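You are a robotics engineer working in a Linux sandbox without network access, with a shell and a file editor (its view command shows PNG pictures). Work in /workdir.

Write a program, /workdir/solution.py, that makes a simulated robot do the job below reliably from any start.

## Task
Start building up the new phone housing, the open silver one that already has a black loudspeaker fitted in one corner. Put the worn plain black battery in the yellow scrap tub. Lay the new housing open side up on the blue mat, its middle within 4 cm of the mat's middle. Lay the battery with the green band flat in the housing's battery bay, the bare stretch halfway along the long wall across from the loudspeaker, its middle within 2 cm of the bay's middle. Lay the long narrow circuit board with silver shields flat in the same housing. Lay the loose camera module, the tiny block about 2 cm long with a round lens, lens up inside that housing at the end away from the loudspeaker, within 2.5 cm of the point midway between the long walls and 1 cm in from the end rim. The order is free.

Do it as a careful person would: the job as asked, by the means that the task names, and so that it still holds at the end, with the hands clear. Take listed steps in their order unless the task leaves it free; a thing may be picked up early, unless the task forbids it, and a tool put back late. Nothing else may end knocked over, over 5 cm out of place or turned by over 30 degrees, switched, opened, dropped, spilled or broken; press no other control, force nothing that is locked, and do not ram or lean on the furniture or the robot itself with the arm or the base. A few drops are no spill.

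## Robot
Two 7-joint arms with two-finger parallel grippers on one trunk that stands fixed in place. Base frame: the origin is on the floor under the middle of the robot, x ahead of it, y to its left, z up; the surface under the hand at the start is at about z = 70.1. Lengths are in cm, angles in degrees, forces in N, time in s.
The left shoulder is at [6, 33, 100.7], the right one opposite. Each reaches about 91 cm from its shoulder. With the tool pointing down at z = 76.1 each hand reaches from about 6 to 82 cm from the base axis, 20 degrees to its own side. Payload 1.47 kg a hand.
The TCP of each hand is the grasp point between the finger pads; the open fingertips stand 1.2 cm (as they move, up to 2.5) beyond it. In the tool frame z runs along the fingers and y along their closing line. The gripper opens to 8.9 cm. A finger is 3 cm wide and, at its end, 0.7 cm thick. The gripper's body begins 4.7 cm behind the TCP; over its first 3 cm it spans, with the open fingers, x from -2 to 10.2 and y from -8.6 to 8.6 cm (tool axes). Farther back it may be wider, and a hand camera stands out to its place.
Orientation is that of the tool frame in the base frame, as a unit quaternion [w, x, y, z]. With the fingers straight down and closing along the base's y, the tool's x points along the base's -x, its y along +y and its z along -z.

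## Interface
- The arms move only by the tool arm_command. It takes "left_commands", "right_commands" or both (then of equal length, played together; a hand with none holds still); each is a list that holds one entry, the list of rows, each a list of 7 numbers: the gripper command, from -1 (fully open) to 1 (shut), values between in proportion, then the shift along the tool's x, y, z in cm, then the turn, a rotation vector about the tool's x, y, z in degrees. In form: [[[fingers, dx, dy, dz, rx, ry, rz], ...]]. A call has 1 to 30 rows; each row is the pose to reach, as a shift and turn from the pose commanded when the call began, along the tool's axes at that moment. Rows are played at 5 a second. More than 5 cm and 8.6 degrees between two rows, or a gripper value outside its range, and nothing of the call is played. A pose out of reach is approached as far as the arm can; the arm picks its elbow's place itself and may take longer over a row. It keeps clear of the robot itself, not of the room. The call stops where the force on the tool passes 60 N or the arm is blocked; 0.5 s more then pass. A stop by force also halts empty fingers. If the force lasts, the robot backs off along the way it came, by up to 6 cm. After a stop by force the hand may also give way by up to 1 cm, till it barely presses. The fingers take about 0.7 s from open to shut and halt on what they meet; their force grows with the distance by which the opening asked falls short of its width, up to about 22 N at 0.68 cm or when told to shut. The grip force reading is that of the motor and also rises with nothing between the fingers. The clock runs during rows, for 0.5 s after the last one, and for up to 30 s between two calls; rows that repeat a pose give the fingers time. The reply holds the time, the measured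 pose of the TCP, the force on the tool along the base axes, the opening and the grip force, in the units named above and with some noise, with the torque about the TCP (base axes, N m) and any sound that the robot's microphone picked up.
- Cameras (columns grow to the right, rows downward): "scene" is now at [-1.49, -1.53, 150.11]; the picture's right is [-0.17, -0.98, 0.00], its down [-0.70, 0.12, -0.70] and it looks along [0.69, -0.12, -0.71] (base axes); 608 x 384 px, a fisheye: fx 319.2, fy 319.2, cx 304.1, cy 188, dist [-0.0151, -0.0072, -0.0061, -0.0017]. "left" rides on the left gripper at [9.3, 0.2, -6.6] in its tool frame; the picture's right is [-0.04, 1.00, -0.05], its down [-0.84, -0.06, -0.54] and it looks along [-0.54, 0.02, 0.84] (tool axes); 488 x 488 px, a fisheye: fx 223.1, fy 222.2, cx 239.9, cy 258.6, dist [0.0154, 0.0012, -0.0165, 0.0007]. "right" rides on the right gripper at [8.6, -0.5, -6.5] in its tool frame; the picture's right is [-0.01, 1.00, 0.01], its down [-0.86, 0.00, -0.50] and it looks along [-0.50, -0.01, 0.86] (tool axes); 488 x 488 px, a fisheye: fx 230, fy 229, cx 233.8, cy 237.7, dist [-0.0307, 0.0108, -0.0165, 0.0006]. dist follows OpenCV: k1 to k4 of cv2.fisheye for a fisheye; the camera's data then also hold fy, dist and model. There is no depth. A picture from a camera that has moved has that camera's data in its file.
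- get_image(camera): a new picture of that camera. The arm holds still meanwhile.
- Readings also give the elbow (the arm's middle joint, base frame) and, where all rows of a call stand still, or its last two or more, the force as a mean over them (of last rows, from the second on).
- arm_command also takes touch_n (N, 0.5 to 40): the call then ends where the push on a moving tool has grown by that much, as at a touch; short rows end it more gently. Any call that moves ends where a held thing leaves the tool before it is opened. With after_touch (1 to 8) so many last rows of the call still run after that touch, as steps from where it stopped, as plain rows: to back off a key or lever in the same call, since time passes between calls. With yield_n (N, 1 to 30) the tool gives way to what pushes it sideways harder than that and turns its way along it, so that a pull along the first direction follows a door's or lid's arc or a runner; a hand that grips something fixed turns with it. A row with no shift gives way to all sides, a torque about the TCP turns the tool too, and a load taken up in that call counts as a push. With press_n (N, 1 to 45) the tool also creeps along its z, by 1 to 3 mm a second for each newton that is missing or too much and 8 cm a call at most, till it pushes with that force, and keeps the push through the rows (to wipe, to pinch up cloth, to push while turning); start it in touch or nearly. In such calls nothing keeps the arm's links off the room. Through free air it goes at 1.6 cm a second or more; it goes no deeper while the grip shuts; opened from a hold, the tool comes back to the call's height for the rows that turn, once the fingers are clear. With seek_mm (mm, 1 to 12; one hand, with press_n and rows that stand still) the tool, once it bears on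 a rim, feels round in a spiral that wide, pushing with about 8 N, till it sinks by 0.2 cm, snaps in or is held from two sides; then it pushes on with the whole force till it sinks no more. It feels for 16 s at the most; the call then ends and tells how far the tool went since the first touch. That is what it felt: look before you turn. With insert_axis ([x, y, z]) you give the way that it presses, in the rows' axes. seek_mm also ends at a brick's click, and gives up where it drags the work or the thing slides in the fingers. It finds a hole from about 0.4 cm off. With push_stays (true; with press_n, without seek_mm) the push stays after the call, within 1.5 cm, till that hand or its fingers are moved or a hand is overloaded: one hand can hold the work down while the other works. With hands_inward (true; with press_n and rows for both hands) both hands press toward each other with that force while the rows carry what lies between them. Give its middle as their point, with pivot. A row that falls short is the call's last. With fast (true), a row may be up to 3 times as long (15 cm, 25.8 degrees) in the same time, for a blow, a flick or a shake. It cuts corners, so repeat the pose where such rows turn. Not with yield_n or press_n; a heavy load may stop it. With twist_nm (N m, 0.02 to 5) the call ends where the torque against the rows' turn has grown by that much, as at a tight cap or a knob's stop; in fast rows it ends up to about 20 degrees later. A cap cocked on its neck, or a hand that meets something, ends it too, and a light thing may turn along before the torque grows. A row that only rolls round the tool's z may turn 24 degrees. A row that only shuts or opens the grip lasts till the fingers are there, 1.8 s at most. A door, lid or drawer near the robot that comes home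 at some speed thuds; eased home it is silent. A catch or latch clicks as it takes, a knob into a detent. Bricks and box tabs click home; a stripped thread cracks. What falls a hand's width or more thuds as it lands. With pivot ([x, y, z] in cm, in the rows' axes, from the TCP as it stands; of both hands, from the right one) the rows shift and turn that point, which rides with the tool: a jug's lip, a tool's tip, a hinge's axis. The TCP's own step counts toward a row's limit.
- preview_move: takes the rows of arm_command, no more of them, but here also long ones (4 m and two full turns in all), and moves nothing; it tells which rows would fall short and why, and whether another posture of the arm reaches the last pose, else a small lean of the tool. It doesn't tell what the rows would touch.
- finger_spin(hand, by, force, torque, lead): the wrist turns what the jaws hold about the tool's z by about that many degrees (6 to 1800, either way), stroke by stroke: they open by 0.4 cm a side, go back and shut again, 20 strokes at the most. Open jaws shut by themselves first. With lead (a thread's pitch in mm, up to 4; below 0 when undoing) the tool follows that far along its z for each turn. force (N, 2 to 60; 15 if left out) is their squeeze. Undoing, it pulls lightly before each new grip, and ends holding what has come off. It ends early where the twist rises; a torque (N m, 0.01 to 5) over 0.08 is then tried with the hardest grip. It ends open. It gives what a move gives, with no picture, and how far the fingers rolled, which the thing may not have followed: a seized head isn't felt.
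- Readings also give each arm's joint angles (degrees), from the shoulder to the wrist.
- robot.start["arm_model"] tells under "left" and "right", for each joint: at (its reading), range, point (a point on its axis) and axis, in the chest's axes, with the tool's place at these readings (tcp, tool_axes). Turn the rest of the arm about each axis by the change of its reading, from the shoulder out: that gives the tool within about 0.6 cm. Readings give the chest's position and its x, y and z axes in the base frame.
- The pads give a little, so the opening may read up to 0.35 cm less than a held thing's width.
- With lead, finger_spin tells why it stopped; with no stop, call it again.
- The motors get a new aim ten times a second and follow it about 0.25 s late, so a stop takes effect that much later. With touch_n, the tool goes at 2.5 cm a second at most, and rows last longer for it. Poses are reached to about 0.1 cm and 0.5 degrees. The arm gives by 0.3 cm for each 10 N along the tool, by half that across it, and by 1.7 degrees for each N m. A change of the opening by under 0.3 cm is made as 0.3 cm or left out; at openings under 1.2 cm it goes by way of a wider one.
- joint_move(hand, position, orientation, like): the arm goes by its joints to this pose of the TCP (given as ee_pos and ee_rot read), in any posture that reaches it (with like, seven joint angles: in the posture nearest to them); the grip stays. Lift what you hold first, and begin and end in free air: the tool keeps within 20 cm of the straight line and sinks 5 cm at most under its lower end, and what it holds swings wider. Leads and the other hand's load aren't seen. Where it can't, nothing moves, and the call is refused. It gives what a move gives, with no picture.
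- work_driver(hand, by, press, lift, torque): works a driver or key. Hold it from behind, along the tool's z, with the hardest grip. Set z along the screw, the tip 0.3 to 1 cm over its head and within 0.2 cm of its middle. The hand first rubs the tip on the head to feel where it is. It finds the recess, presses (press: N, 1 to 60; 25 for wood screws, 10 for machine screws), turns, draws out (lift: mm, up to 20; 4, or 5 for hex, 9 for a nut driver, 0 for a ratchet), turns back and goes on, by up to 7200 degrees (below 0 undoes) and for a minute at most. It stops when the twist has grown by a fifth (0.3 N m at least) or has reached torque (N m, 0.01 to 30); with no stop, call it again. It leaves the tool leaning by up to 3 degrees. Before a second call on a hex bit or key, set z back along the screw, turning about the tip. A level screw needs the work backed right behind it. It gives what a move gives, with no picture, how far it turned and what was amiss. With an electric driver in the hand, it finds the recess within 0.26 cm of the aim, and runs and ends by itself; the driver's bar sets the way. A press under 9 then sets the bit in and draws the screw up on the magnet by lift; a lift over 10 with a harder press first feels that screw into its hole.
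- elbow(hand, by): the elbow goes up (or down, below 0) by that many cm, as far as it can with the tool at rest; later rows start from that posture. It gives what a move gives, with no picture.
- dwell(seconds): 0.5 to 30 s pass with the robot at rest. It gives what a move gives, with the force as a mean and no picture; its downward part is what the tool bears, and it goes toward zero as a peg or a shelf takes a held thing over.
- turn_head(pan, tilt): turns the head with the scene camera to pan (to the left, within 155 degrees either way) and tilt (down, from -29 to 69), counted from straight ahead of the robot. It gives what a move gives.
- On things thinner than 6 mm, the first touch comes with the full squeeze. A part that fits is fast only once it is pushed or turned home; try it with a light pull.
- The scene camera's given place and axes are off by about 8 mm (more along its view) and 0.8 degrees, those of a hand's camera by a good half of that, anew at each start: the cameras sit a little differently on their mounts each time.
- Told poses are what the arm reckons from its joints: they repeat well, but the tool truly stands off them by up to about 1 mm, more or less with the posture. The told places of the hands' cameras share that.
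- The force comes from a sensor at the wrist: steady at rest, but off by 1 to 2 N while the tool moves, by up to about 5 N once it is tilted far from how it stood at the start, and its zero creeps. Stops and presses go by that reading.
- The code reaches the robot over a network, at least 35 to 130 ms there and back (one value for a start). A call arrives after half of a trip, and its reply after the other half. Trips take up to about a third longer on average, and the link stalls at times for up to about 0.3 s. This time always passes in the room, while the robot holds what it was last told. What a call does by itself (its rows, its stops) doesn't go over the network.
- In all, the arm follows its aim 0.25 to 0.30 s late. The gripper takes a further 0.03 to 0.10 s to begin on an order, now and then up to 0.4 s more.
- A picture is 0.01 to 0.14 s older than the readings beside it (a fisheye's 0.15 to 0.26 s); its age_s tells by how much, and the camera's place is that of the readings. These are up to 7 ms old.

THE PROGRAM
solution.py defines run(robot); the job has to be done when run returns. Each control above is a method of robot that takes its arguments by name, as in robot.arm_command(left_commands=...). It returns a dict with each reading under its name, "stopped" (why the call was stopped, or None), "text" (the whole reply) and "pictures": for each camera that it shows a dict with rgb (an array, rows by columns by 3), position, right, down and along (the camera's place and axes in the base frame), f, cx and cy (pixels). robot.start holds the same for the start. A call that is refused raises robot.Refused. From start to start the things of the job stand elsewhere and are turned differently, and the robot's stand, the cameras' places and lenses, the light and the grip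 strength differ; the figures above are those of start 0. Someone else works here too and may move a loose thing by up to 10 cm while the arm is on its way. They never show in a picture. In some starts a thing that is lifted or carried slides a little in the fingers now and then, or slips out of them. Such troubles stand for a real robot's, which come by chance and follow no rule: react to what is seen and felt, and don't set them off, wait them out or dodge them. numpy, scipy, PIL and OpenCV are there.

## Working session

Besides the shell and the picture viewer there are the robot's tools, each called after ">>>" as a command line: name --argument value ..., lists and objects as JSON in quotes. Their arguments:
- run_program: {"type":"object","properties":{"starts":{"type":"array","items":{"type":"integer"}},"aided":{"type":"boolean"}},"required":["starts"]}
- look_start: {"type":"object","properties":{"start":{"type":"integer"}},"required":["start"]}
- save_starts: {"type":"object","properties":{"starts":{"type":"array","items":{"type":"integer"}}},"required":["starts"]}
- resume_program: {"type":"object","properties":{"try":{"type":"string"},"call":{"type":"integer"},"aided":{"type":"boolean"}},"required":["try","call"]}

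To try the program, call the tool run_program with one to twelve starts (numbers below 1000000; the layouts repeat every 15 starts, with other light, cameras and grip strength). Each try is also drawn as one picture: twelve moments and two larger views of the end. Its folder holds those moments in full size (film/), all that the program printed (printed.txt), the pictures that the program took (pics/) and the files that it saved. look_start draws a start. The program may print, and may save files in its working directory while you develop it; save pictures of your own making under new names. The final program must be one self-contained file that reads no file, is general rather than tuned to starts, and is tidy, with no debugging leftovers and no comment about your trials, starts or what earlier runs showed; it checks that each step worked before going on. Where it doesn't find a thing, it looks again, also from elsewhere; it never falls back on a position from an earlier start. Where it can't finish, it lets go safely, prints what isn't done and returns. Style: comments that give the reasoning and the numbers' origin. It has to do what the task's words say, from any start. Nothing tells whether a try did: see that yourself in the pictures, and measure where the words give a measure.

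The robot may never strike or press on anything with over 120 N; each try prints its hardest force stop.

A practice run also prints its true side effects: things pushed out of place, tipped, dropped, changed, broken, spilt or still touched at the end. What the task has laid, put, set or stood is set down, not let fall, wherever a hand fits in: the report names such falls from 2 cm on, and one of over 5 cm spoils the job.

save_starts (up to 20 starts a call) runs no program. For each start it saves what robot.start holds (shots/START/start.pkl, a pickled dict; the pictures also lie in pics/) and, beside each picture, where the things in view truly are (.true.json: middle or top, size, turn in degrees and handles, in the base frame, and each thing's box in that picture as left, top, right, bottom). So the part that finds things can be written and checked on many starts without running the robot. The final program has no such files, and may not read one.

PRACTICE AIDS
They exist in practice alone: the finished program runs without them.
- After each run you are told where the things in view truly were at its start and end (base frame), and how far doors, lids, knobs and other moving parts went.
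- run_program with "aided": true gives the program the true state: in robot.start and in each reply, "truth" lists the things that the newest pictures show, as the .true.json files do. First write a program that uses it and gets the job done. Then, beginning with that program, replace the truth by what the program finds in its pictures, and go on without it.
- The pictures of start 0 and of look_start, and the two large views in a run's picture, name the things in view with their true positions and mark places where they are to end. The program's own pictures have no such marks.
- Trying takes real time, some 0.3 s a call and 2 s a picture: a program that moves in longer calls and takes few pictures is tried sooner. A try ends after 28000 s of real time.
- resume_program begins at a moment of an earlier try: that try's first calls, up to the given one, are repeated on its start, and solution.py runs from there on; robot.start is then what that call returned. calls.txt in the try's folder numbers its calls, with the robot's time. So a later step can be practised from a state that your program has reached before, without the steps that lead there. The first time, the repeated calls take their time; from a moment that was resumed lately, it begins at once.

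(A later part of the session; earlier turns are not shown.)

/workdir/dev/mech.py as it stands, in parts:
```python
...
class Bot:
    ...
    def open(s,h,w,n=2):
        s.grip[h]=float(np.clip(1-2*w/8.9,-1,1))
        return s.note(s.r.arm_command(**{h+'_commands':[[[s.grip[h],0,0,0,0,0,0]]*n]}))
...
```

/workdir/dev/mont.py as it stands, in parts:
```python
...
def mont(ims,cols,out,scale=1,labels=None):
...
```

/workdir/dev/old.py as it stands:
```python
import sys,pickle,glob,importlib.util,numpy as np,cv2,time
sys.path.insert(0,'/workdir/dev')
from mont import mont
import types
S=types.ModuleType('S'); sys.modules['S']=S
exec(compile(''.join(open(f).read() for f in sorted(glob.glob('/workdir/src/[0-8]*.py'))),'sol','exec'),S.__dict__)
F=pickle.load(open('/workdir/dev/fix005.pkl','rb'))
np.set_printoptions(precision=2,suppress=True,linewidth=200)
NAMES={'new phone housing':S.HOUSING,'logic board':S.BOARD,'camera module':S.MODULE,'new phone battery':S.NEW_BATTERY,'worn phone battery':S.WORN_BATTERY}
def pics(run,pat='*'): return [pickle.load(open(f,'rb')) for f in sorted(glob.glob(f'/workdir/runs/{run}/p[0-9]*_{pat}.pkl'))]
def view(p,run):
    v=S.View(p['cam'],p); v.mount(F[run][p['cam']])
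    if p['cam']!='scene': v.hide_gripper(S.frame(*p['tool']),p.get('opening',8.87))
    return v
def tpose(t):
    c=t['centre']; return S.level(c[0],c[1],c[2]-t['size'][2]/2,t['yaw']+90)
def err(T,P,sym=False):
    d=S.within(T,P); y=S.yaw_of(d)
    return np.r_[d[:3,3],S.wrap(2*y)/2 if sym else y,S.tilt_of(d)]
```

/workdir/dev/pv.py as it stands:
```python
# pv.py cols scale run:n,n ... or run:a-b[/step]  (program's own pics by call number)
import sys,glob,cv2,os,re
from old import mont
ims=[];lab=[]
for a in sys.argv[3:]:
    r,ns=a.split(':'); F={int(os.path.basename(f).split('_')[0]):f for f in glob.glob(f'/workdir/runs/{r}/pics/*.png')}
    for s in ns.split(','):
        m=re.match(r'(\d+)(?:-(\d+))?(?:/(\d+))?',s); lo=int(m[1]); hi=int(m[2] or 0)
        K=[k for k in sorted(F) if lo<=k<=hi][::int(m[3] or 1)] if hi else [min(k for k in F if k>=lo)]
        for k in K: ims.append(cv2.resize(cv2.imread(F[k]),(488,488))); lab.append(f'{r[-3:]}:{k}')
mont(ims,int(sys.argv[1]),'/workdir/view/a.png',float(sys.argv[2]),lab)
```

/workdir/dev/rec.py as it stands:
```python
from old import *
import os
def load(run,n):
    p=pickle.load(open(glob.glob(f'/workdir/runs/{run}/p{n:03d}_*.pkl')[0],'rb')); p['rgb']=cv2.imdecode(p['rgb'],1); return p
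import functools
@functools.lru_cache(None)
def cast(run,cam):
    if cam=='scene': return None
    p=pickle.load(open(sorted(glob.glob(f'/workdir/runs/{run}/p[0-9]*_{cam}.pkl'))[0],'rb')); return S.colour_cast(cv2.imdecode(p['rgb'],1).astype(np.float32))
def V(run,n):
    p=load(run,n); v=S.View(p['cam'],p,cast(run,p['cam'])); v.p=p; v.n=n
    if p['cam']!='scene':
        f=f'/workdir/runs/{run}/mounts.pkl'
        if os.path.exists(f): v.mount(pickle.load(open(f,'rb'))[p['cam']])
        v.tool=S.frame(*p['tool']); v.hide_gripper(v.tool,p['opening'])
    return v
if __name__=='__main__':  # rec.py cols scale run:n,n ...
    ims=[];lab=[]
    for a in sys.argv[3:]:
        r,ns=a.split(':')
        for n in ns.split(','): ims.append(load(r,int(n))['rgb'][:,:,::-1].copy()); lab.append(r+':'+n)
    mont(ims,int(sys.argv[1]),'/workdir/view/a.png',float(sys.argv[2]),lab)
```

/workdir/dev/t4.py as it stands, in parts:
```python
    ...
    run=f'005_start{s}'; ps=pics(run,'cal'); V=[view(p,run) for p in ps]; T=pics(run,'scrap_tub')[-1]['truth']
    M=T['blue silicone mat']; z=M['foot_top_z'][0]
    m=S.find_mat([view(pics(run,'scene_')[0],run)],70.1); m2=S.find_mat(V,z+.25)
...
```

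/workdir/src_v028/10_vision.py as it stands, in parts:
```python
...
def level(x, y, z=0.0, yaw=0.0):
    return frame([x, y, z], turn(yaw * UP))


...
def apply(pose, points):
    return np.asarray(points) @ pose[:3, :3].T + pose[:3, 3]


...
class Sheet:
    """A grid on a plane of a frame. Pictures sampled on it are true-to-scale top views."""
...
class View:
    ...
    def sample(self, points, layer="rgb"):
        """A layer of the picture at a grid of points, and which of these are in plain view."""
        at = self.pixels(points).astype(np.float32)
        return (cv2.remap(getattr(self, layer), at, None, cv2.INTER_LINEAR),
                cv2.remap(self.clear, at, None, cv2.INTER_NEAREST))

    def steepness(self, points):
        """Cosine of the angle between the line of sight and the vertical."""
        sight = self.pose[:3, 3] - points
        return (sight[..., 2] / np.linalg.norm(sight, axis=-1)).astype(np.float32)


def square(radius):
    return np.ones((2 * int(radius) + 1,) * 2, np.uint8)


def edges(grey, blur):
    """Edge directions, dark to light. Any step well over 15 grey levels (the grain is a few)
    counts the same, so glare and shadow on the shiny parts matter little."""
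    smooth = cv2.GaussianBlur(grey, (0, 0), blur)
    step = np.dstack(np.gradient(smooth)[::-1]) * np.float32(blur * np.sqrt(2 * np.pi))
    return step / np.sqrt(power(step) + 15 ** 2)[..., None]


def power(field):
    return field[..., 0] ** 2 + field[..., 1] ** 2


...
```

View /workdir/view/a.png

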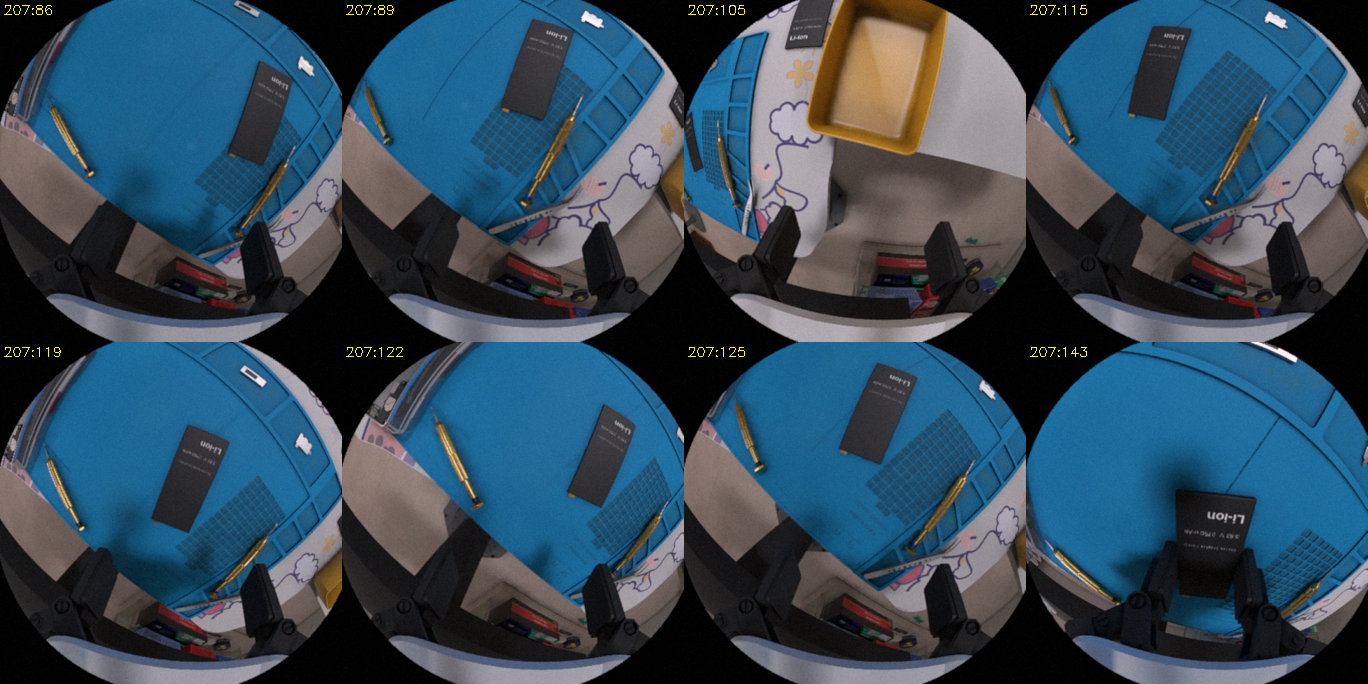

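```bash
cd /workdir/dev; python3 pv.py 4 0.75 028_start207:153,160,169,219,244,272,298,400,500,600,700,800; cp ../view/a.png ../view/b.png; for s in 208 214 216; do ls ../runs/028_start$s/pics/*.png | xargs -n1 basename | sort -n | sed -n 17,75p | sed 's/.png//;s/_left/L/;s/_right/R/' | tr '\n' ' '; echo; done
```

```text
070_scene 074R 078R 081R 085R 088R 091R 096R 101R 104R 108R 111R 115R 118R 124L 127L 130L 137R 150R 155R 164R 167R 170R 175L 178L 181L 185L 189L 202L 209L 212L 215L 219L 222L 225L 228L 232L 235L 238L 242L 245L 248L 252L 255L 258L 261L 265L 268L 272R 275R 279R 282R 285R 288R 292R 295R 298R 304L 307L 
070_scene 075R 078R 082R 085R 088R 092R 095R 099R 102R 107R 121R 126R 135R 138R 141R 147L 150L 153L 157L 161L 174L 180L 189L 192L 195L 199L 202L 205L 208L 213L 227L 231L 240L 243L 246L 250L 253L 256L 260L 273L 279L 282L 285L 288L 291L 294L 298L 301L 304L 307L 311L 314L 317L 320L 323L 327L 332R 335R 
075_scene 079R 083R 086R 089R 093R 096R 100R 103R 106R 111R 125R 132R 135R 138R 143_scene 146_scene 149_scene 154L 157L 160L 166R 171L 184L 190L 201R 204R 208R 213L 216L 219L 223R 228R 241R 245R 255L 258L 261L 266R 269R 272R 277R 290R 298L 301L 304L 310R 313R 316R 319R 322R 325R 331L 343L 349L 358R 361R 364R 368R 
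```

View /workdir/view/b.png

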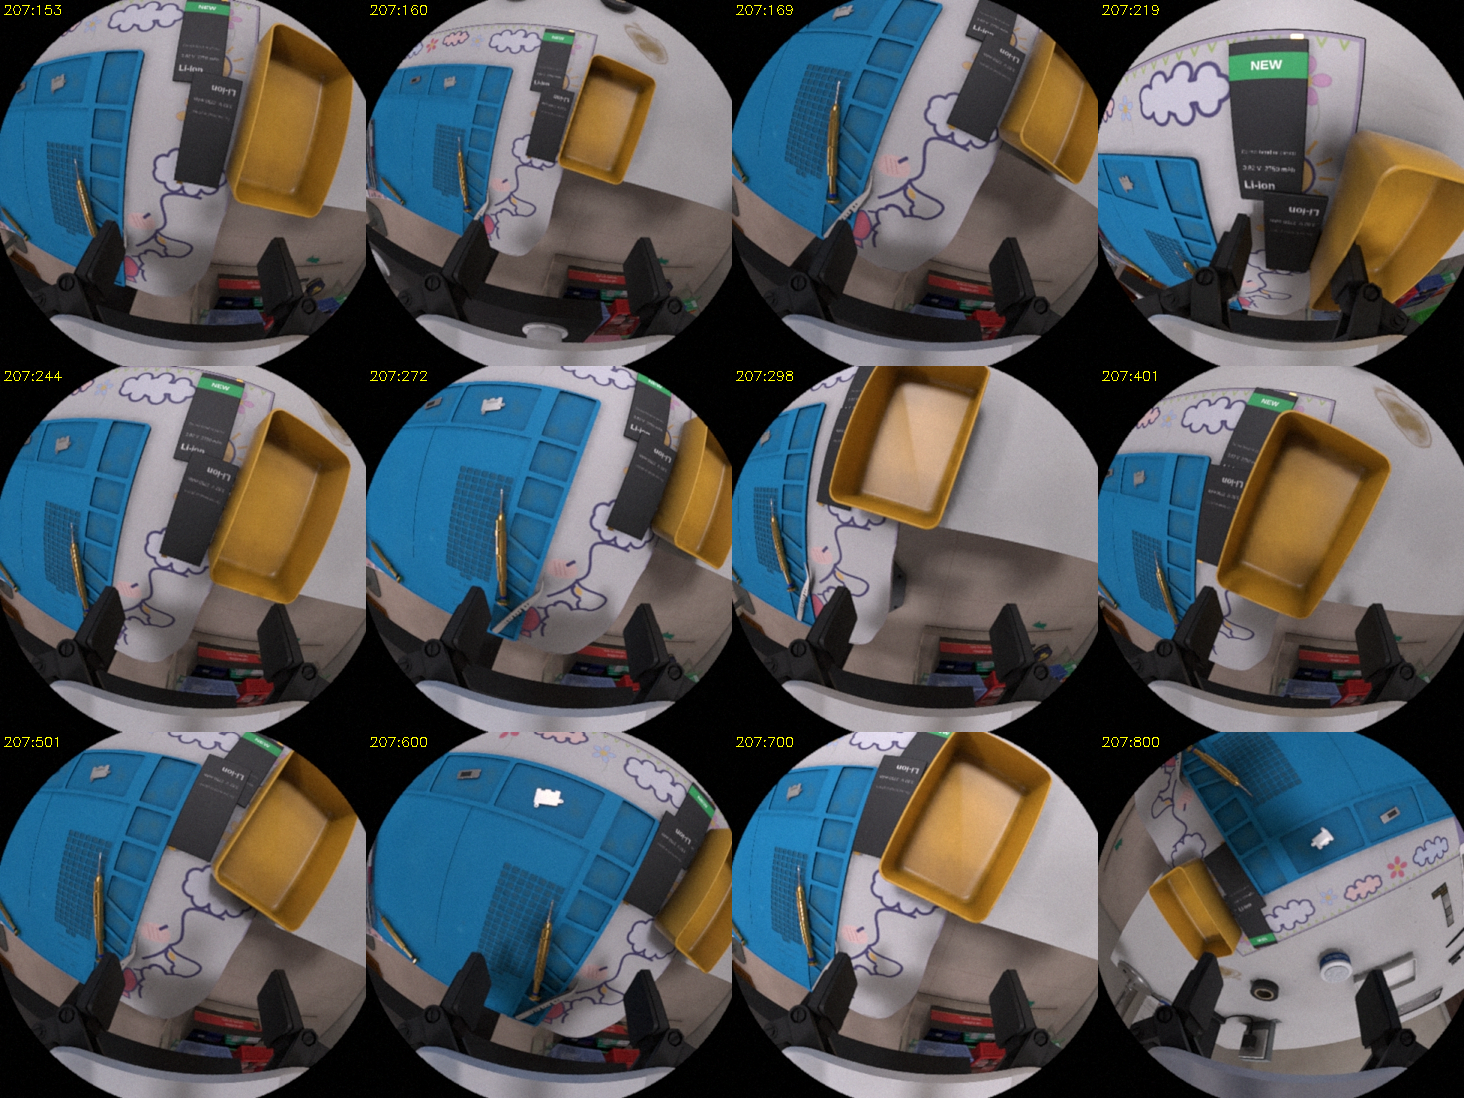

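```bash
cd /workdir/dev; python3 pv.py 4 0.75 028_start208:202,209,212,219 028_start214:273,279,288,291 028_start216:125,132,135,138
```

```text
(no output)
```

View /workdir/view/a.png

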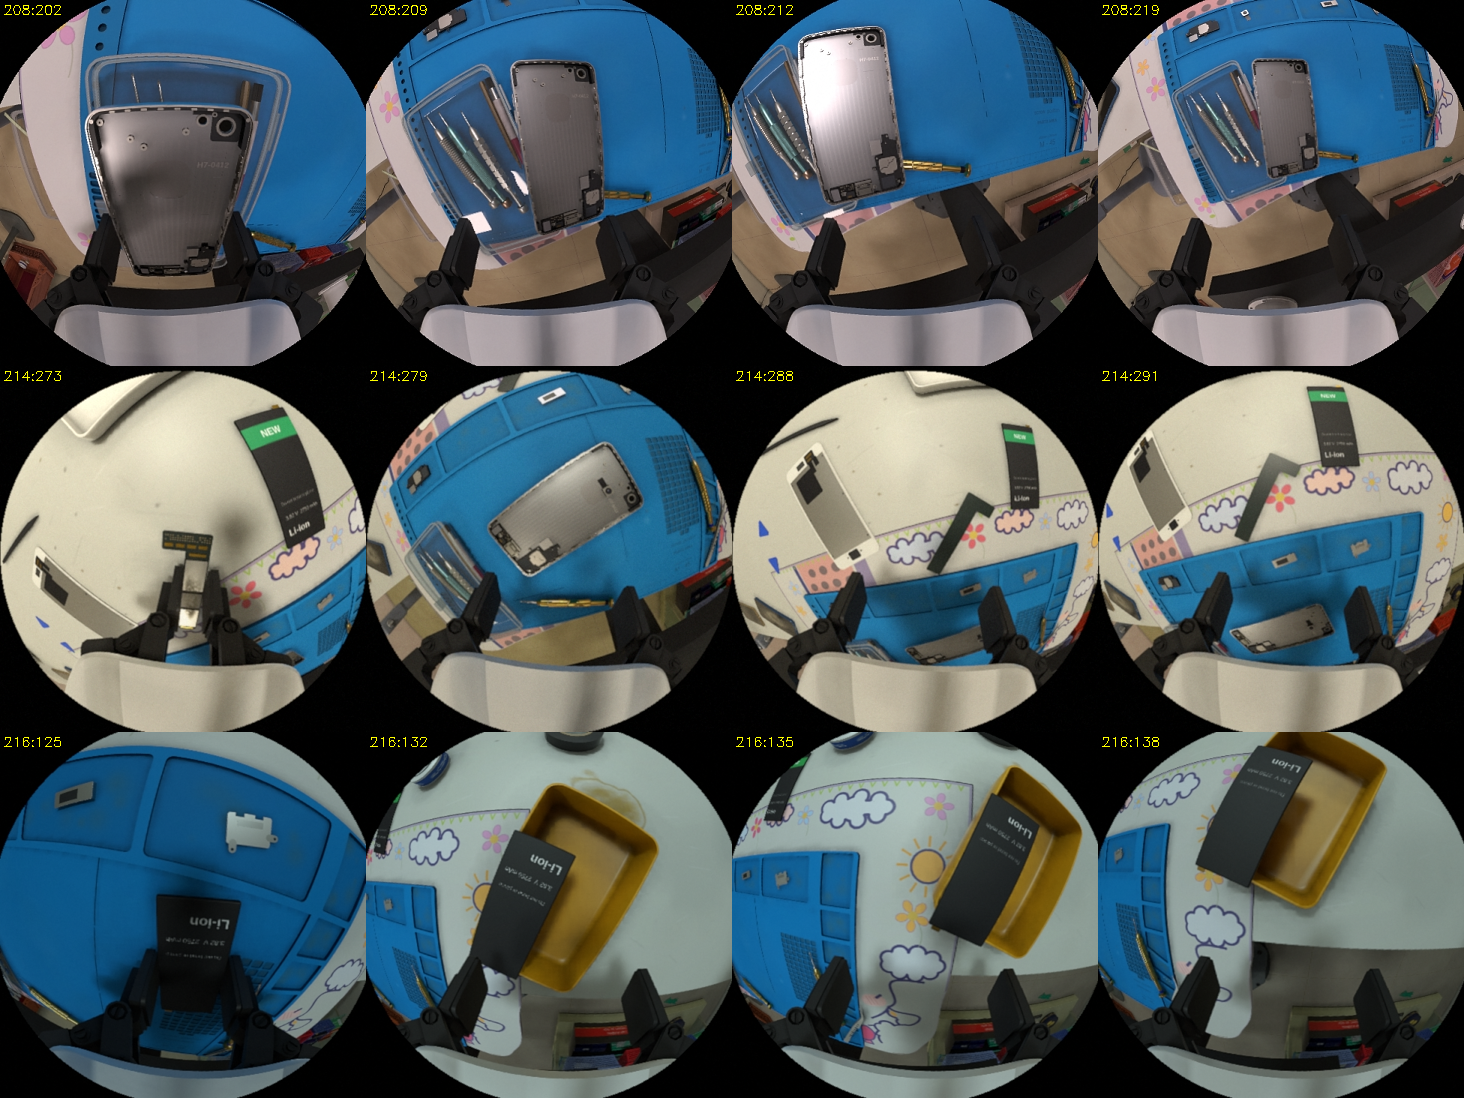

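```bash
cd /workdir
python3 - <<'E'
import glob,json,collections,pickle,re
Z=collections.defaultdict(collections.Counter); n=0
for d in sorted(glob.glob('shots/*')):
    T={}
    for f in glob.glob(d+'/**/*.true.json',recursive=True):
        j=json.load(open(f))
        for t in (j if isinstance(j,list) else j.get('things',j.values())): T[t['name']]=t
    n+=1
    for k,t in T.items():
        if 'size' in t: Z[k][(tuple(t['size']),t.get('tilt'))]+=1
print(n)
for d in sorted(glob.glob('runs/0[12]*')):
    T={}
    for f in sorted(glob.glob(d+'/p0[01]*.pkl'))[:13]:
        T.update(pickle.load(open(f,'rb')).get('truth') or {})
    for k,t in T.items():
        if 'size' in t: Z[k][(tuple(t['size']),t.get('tilt'))]+=1
for k,c in sorted(Z.items()):
    import numpy as np
    s=np.array([a[0] for a in c]); 
    if s.max()<30 and 'cap' not in k: print(k,sum(c.values()),s.min(0),s.max(0),sorted({a[1] for a in c if a[1] is not None})[-3:])
E
cat src/90_dev.py; cat dev/x6.py dev/x9.py
```

```text
40
alcohol damper pot 79 [5.2 5.2 3. ] [5.2 5.2 3. ] [0]
bamboo probe stick 89 [0.5 0.5 9.5] [0.5 0.5 9.5] [90]
black antistatic brush 30 [13.5  1.1  1.8] [13.5  1.1  1.8] [0]
black nylon spudger 73 [14.1  0.6  0.5] [16.2  0.6  0.5] [0]
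blue opening pick 73 [2.7 2.9 0.1] [3.2 3.3 0.1] [0, 180]
brass screwdriver with a black ring 82 [ 1.   1.  11.6] [ 1.   1.  11.6] [89]
brass screwdriver with a blue ring 107 [ 1.   1.  11.6] [ 1.   1.  11.6] [90]
cable bracket 89 [2.5 1.9 0.2] [2.5 1.9 0.2] [0]
camera module 102 [0.8 1.7 0.5] [1.  2.  0.6] [0]
clear tool case 103 [ 9.8 17.6  1.9] [ 9.8 17.6  1.9] [0, 1, 2]
cracked loudspeaker 116 [2.5 4.6 0.4] [2.5 4.6 0.4] [0, 1, 2]
curved tweezers 96 [12.   1.6  0.4] [12.   1.6  0.4] [2]
faceted silver screwdriver 107 [ 1.1  1.1 11.6] [ 1.1  1.1 11.6] [90]
insulating tape 25 [5.7 5.7 1.8] [6.4 6.4 2. ] [0]
logic board 121 [ 3.5 10.   0.3] [ 3.5 10.   0.3] [0]
new charging board 110 [4.4 1.3 0.4] [4.4 1.3 0.4] [0, 1, 2]
new housing battery bay 121 [ 4.6 10.8] [ 4.6 10.8] []
new housing bracket seat 121 [3.  2.6] [3.  2.6] []
new loudspeaker 78 [2.5 4.6 0.4] [2.5 4.6 0.4] [0]
new phone battery 121 [ 4.2 10.   0.3] [ 4.2 10.   0.3] [0]
new phone housing 121 [ 7.8 15.8  0.7] [ 7.8 15.8  0.7] [0, 1, 2]
pale green cable tie 58 [ 0.6  0.5 18. ] [ 0.6  0.5 18. ] [85]
phone screen assembly 73 [ 6.9 14.4  0.3] [ 8.1 16.7  0.3] [0, 1, 180]
ribbed silver screwdriver 46 [ 1.1  1.1 11.6] [ 1.1  1.1 11.6] [90, 91]
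scrap tub 120 [ 7.3 12.4] [ 8.3 14.2] []
small red and white brush 97 [0.8 0.8 9.3] [0.8 0.8 9.3] [90]
teal screwdriver 73 [ 1.1  1.1 11.6] [ 1.1  1.1 11.6] [90, 91]
vibration motor 83 [2.6 0.9 0.3] [3.  1.1 0.4] [0]
white parts tray 73 [12.1  7.9  1.7] [12.9  8.5  1.8] [0]
worn phone battery 121 [ 4.2 10.   0.3] [ 4.2 10.   0.3] [0, 1]
yellow scrap tub 61 [ 7.9 12.9  4.2] [ 8.9 14.5  4.8] [0]


# ======== dev recorder ========
import pickle as _pk, time as _tm, traceback as _tb
_LOG=open('log.txt','w'); _T={}; _S={'n':0,'calls':0,'t':0,'last':None}
np.set_printoptions(precision=2,suppress=True,linewidth=220)
_NM={HOUSING:'new phone housing',BOARD:'logic board',MODULE:'camera module',NEW_BATTERY:'new phone battery',WORN_BATTERY:'worn phone battery'}
def _f(x):
    if isinstance(x,np.ndarray) and x.shape==(4,4): return '<%.2f %.2f %.2f y%.1f t%.1f>'%(*x[:3,3],yaw_of(x),min(tilt_of(x),180-tilt_of(x)))
    if isinstance(x,np.ndarray): return str(x) if x.size<14 else f'arr{x.shape}'
    if isinstance(x,(float,np.floating)): return '%.2f'%x
    if isinstance(x,Part): return x.name[4:]+'/o'*x.on_blue
    if isinstance(x,Grip): return f'G({x.u},{x.v},{x.yaw},{x.width})'
    if isinstance(x,Arm): return x.side
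    if isinstance(x,View): return f'v{getattr(x,"n","?")}'
    if isinstance(x,Job): return ''
    if isinstance(x,dict): return '{'+' '.join(f'{_f(k)}:{_f(v)}' for k,v in x.items())+'}'
    if isinstance(x,(list,tuple)): return '['+' '.join(_f(y) for y in x[:5])+(' ..' if len(x)>5 else '')+']'
    if callable(x): return 'fn'
    return str(x)
def _log(*a): print('%3d %5.1f'%(_S['calls'],_S['t']),*map(_f,a),file=_LOG,flush=True)
def _tp(name):
    t=_T.get(name)
    if t and 'centre' in t: return level(t['centre'][0],t['centre'][1],t['centre'][2]-t['size'][2]/2,t['yaw']+90)
def _err(part,P):
    part=[p for p in _NM if p.name==part.name][0]; T=_tp(_NM.get(part))
    if T is None or P is None: return ''
    d=within(T,P); return 'ERR %s yaw %.1f truetilt %s'%(d[:3,3],wrap(2*yaw_of(d))/2,_T[_NM[part]].get('tilt'))
class _Proxy:
    def __init__(s,r): s._r=r; s.start=r.start; s.Refused=r.Refused; _S['last']=r.start
    def __getattr__(s,k):
        fn=getattr(s._r,k)
        def call(**kw):
            try: r=fn(**kw)
            except s._r.Refused as e: _log('REFUSED',k,str(e)); raise
            _S['calls']+=1
            for t in r.get('truth') or []: _T[t['name']]=t
            if 'left_ee_pos' in r: _S['last']=r; _S['t']=r['t']
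            ex=[l for l in r['text'].split('\n') if l and not l.startswith(('left_','right_','chest','head','t:','taken')) and 'allow' not in l and 'as much as was asked' not in l and 'stops so far' not in l]
            if k=='get_image':
                c=kw['camera']; p=dict(r['pictures'][c]); p['cam']=c; p['truth']=dict(_T); L=_S['last']
                if c!='scene':
                    w,x,y,z=L[c+'_ee_rot']; p['tool']=(np.array(L[c+'_ee_pos']),Rotation.from_quat([x,y,z,w]).as_matrix()); p['opening']=L[c+'_opening']
                p['rgb']=cv2.imencode('.png',np.ascontiguousarray(p['rgb']))[1]
                _pk.dump(p,open(f'p{_S["n"]:03d}_{c}.pkl','wb')); _S['n']+=1
            elif k!='dwell':
                h=kw.get('hand') or ('left' if 'left_commands' in kw else 'right')
                _log('      .',k[:5],h[0],np.array(r[h+'_ee_pos']),'o',r[h+'_opening'],'F',np.array(r[h+'_ft_force']),'M',np.array(r[h+'_moment']),'el',np.array(r[h+'_elbow']).round(),'J',np.array(r[h+'_joint angles']).round().astype(int))
            if ex: _log('   !',' | '.join(ex)[:200])
            return r
        return call
def _wrap(owner,name,pre=False):
    fn=owner[name] if isinstance(owner,dict) else getattr(owner,name,None)
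    if fn is None: return
    def w(*a,**k):
        if pre: _log('>',name,*a,*k.values())
        t=_tm.process_time(); r=fn(*a,**k)
        if name=='picture': r.n=_S['n']-1; return r
        if name=='calibrate' and r: _pk.dump(r,open('mounts.pkl','wb'))
        if name=='fit':
            if len(a[3])==2: _S.setdefault('inhand',[]).append(r); return r
            if r[0]>0.45 or len(a[3])==3: _log('   fit',a[0],a[1],len(a[3]),'->',r,'moved %.2f'%apart(a[2],r[1]),_err(a[0],r[1]))
            return r
        if name=='look_at_load':
            if _S.get('inhand'):
                b=max(_S.pop('inhand'),key=lambda x:x[0]); _log('   inhand',a[1],b[0],'change',within(_S['exp'],b[1]),_err(_S['part'],b[1]),'| nominal',_err(_S['part'],_S['exp']))
            return r
        if name=='lies_right' and a[1] in SLOTS:
            H,P=_tp(_NM[HOUSING]),_tp(_NM[a[1]])
            _log('= lies_right',a[1],r,'local',within(a[0].seen[HOUSING],a[2]),'true',within(H,P) if H is not None and P is not None else '',_T.get(_NM[a[1]],{}).get('tilt')); return r
        if name=='plan': return r
        if not pre: _log('=',name,*a,'->',r,'(%.1fs)'%(_tm.process_time()-t),_err(a[1],r) if name=='locate' else '')
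        return r
    def w2(job,*a,**k):
        _S['exp']=job.load.pose; _S['part']=job.load.part; return w(job,*a,**k)
    if isinstance(owner,dict): owner[name]=w
    else: setattr(owner,name,w2 if name=='look_at_load' else w)
for _n in ('fit','calibrate','find_mat','find_tubs'): _wrap(globals(),_n)
for _n in ('locate','lies_right','plan','tub_is_there','housing_shift','look_at_load'): _wrap(Job,_n)
for _n in ('pick','carry','lower','push','put_back','survey','dislodge','stage'): _wrap(Job,_n,True)
for _n in ('feel','picture'): _wrap(Arm,_n)
_run=run
def run(robot):
    import builtins
    def pr(*a,**k):
        if 'file' in k or not str(a[0]).startswith('Trying'): builtins.print(*a,**k)
        if 'file' not in k: _log('PRINT',*a)
    globals()['print']=pr
    try: globals().get('_test',_run)(_Proxy(robot))
    except Exception: _log(_tb.format_exc()); raise
    _log('END pics',_S['n'],'cpu',_tm.process_time(),{k:_T[k] for k in ('blue silicone mat','scrap tub') if k in _T})
# deliberate drops during carries, to exercise the recovery
_carry=Job.carry; _left={}
_DROPS={HOUSING:[(3,13)],MODULE:[],BOARD:[(0.5,7)],NEW_BATTERY:[(0.5,8)],WORN_BATTERY:[]}
def _c(self,goal,height):
    load=self.load; d=apart(load.pose,goal)
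    if 'rng' not in _left: _left['rng']=np.random.default_rng(int(self.robot.start['pictures']['scene']['rgb'].sum())%100000+globals().get('_SEED',0))
    if d>8 and _DROPS[load.part]:
        r=min(_left['rng'].uniform(*_DROPS[load.part][0]),d-1)
        try:
            load.arm.move(raised(load.arm.tool,height-load.pose[2,3]),stride=1); self.check_load()
            n=int(max(d/2,np.abs(load.arm.coordinates(goal@load.hold)-load.arm.coordinates(load.arm.tool))[3:].sum()/7))+1
            load.arm.follow(raised(goal,height-goal[2,3])@load.hold,np.arange(1,n+1)/n*(1-r/d))
        finally: self.check_load()
        _DROPS[load.part].pop(0); _log('PRINT test drop',load.part,r)
        load.arm.set_opening(min(load.grip.width+0.6,8.9)); load.arm.set_opening(load.grip.width-0.8); load.arm.held=load.grip.width; self.check_load()
    return _carry(self,goal,height)
Job.carry=_c
# deliberately lay board / battery right beside the housing's wall
_approach=Job.approach; _todo={BOARD:1,NEW_BATTERY:1}; _deliver=Job.deliver
def _d(self,goal,height):
    load=self.load
    if _todo.get(load.part):
        _todo[load.part]-=1
        rng=np.random.default_rng(int(self.robot.start['pictures']['scene']['rgb'].sum())%100000+len(load.part.name))
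        loc=within(self.housing,goal); gap=rng.uniform(-0.1,0.7); yaw=rng.uniform(-5,5)
        spot=self.housing@level(loc[0,3]+rng.uniform(-2,2),3.9+load.part.width/2+gap,0,yaw_of(loc)+yaw)
        self.carry(spot,height); self.carry(spot,spot[2,3]+rng.uniform(1.1,2.5)); _log('PRINT test drop',load.part,gap)
        load.arm.set_opening(min(load.grip.width+0.6,8.9)); load.arm.set_opening(load.grip.width-0.8); load.arm.held=load.grip.width; self.check_load()
    return _deliver(self,goal,height)
Job.deliver=_d
```

```bash
cd /workdir/dev; cat > t_relief.py <<'E'
from rec import *
def relief(views, centre, length, width):
    sheet, blur = S.Sheet(length, width, 0.2), 1.3
    points = S.apply(centre, sheet.points)
    heights, agreement = np.arange(0, 5, 0.5), []
    for height in heights:
        field, total = 0, 1e-6
        for view in views:
            grey, clear = view.sample(points + height*S.UP, "grey")
            seen, clear = S.edges(grey, blur), cv2.erode(clear, S.square(2*blur))
            weight = clear * view.steepness(points) ** K
            field, total = field + seen * weight[..., None], total + weight
        agreement.append(cv2.GaussianBlur(S.power(field / total[..., None]), (0, 0), 2.5))
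    A=np.array(agreement)
    return heights[A.argmax(0)], A.max(0), A, sheet
K=float(sys.argv[1]); TH=float(sys.argv[2])
ims=[];lab=[]
for r in sys.argv[3:]:
    vs=[V(r,n) for n in range(1,13)]; T=vs[-1].p['truth']; m=T['blue silicone mat']
    c=S.level(*m['centre'][:2],m['foot_top_z'][0],m['yaw']+90)@S.level(12,-8)
    t=time.time(); H,M,A,sheet=relief(vs,c,56,70); print(time.time()-t)
    h=np.where(M>TH,H,0)
    im=cv2.applyColorMap((h*56).astype(np.uint8),cv2.COLORMAP_JET); im[M<=TH]=0
    pts=S.apply(c,sheet.points); num=0;den=1e-6
    for v in vs:
        rgb,cl=v.sample(pts); w=cl*v.steepness(pts)**20; num=num+rgb*w[...,None]; den=den+w
    ims+=[(num/den[...,None])[::-1,:,::-1].clip(0,255).astype(np.uint8),im[::-1]]; lab+=[r,'']
mont(ims,4,'/workdir/view/a.png',1.25,lab)
E
python3 t_relief.py 2 0.08 027_start169 027_start170 027_start171 027_start172
```

```text
0.9671840667724609
1.0125479698181152
0.967414140701294
1.0141246318817139
```

View /workdir/view/a.png

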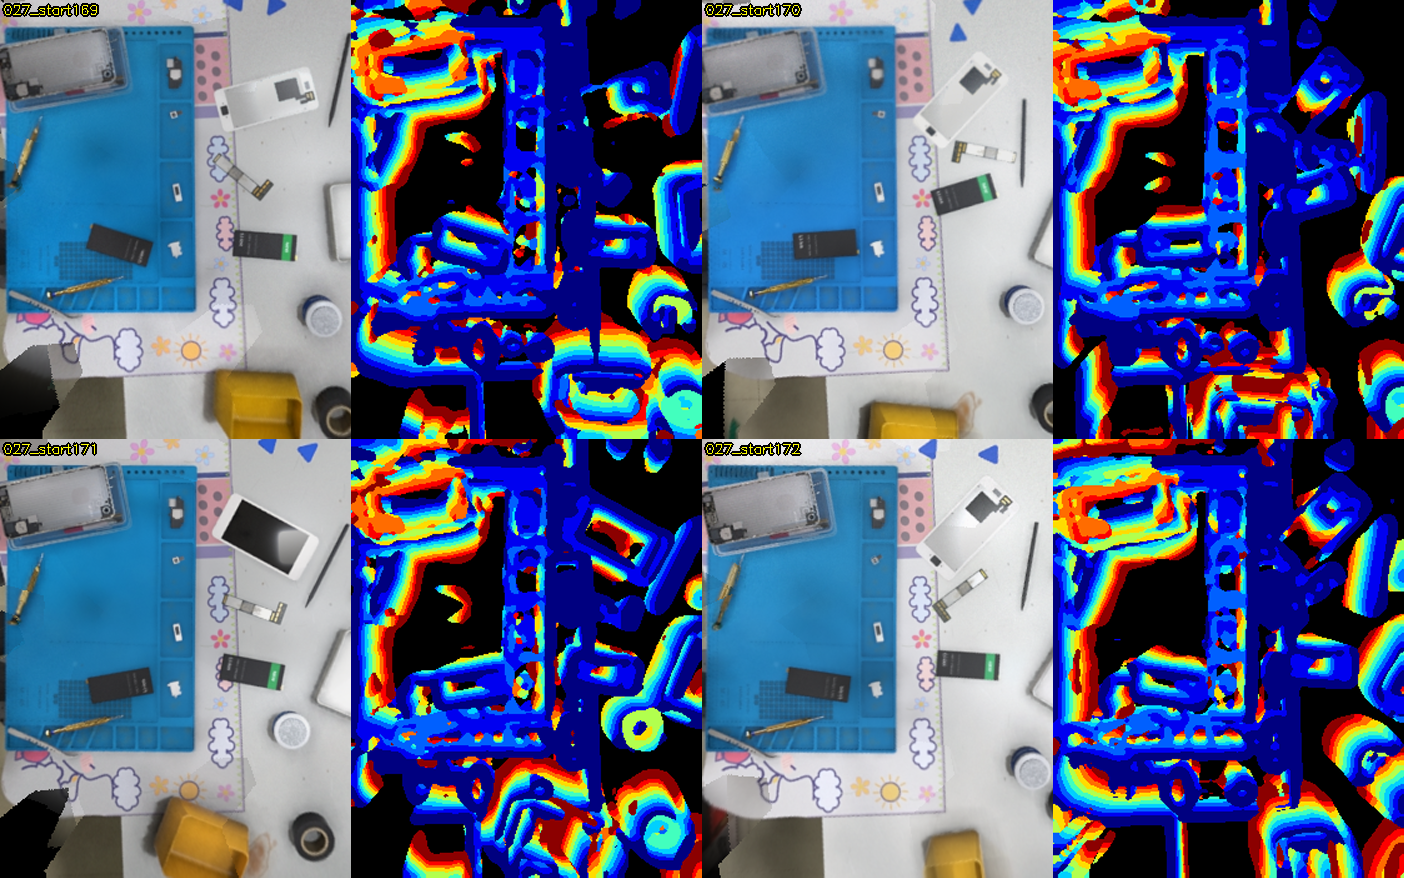

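```bash
cd /workdir/dev; cat > t_relief.py <<'E'
from rec import *
from scipy.ndimage import maximum_filter
def relief(views, centre, length, width):
    sheet, blur = S.Sheet(length, width, CELL), 1.3
    points = S.apply(centre, sheet.points)
    heights, agreement = np.arange(0, 5, 0.4), []
    for height in heights:
        field, energy, total = 0, 0, 1e-6
        for view in views:
            grey, clear = view.sample(points + height*S.UP, "grey")
            seen, clear = S.edges(grey, blur), cv2.erode(clear, S.square(2*blur))
            weight = clear * view.steepness(points) ** K
            field, energy, total = field + seen * weight[..., None], energy+S.power(seen)*weight, total + weight
        agreement.append(cv2.GaussianBlur(S.power(field / total[..., None]), (0, 0), SIG/CELL)/(cv2.GaussianBlur(energy/total, (0, 0), SIG/CELL)+0.08))
    A=np.array(agreement)
    peaks=(A>TH)&(A==maximum_filter(A,(5,int(1.6/CELL)|1,int(1.6/CELL)|1)))
    k,r,c=np.nonzero(peaks)
    return heights[k],r,c,A[peaks], sheet
K,TH,CELL,SIG=map(float,sys.argv[1].split(','))
ims=[];lab=[]
for r in sys.argv[2:]:
    vs=[V(r,n) for n in range(1,13)]; T=vs[-1].p['truth']; m=T['blue silicone mat']
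    c=S.level(*m['centre'][:2],m['foot_top_z'][0],m['yaw']+90)@S.level(12,-8)
    t=time.time(); H,R,C,A,sheet=relief(vs,c,56,70); print(round(time.time()-t,1),end=' ')
    pts=S.apply(c,sheet.points); num=0;den=1e-6
    for v in vs:
        rgb,cl=v.sample(pts); w=cl*v.steepness(pts)**20; num=num+rgb*w[...,None]; den=den+w
    im=(num/den[...,None])[:,:,::-1].clip(0,255).astype(np.uint8).copy()
    for h,y,x in sorted(zip(H,R,C)):
        if h>0.5: cv2.circle(im,(int(x),int(y)),2 if h<1 else 4,(0,255,0) if h<1 else (0,255,255) if h<1.5 else (0,128,255) if h<2.5 else (0,0,255),-1)
    ims+=[im[::-1]]; lab+=[r]
mont(ims,4,'/workdir/view/a.png',1.25*CELL/0.2,lab)
E
python3 t_relief.py 1,0.45,0.15,0.5 027_start169 027_start170 027_start171 027_start172 027_start173 027_start174 027_start175 027_start176
```

```text
3.0 2.5 2.5 2.5 2.4 2.4 2.3 2.3 
```

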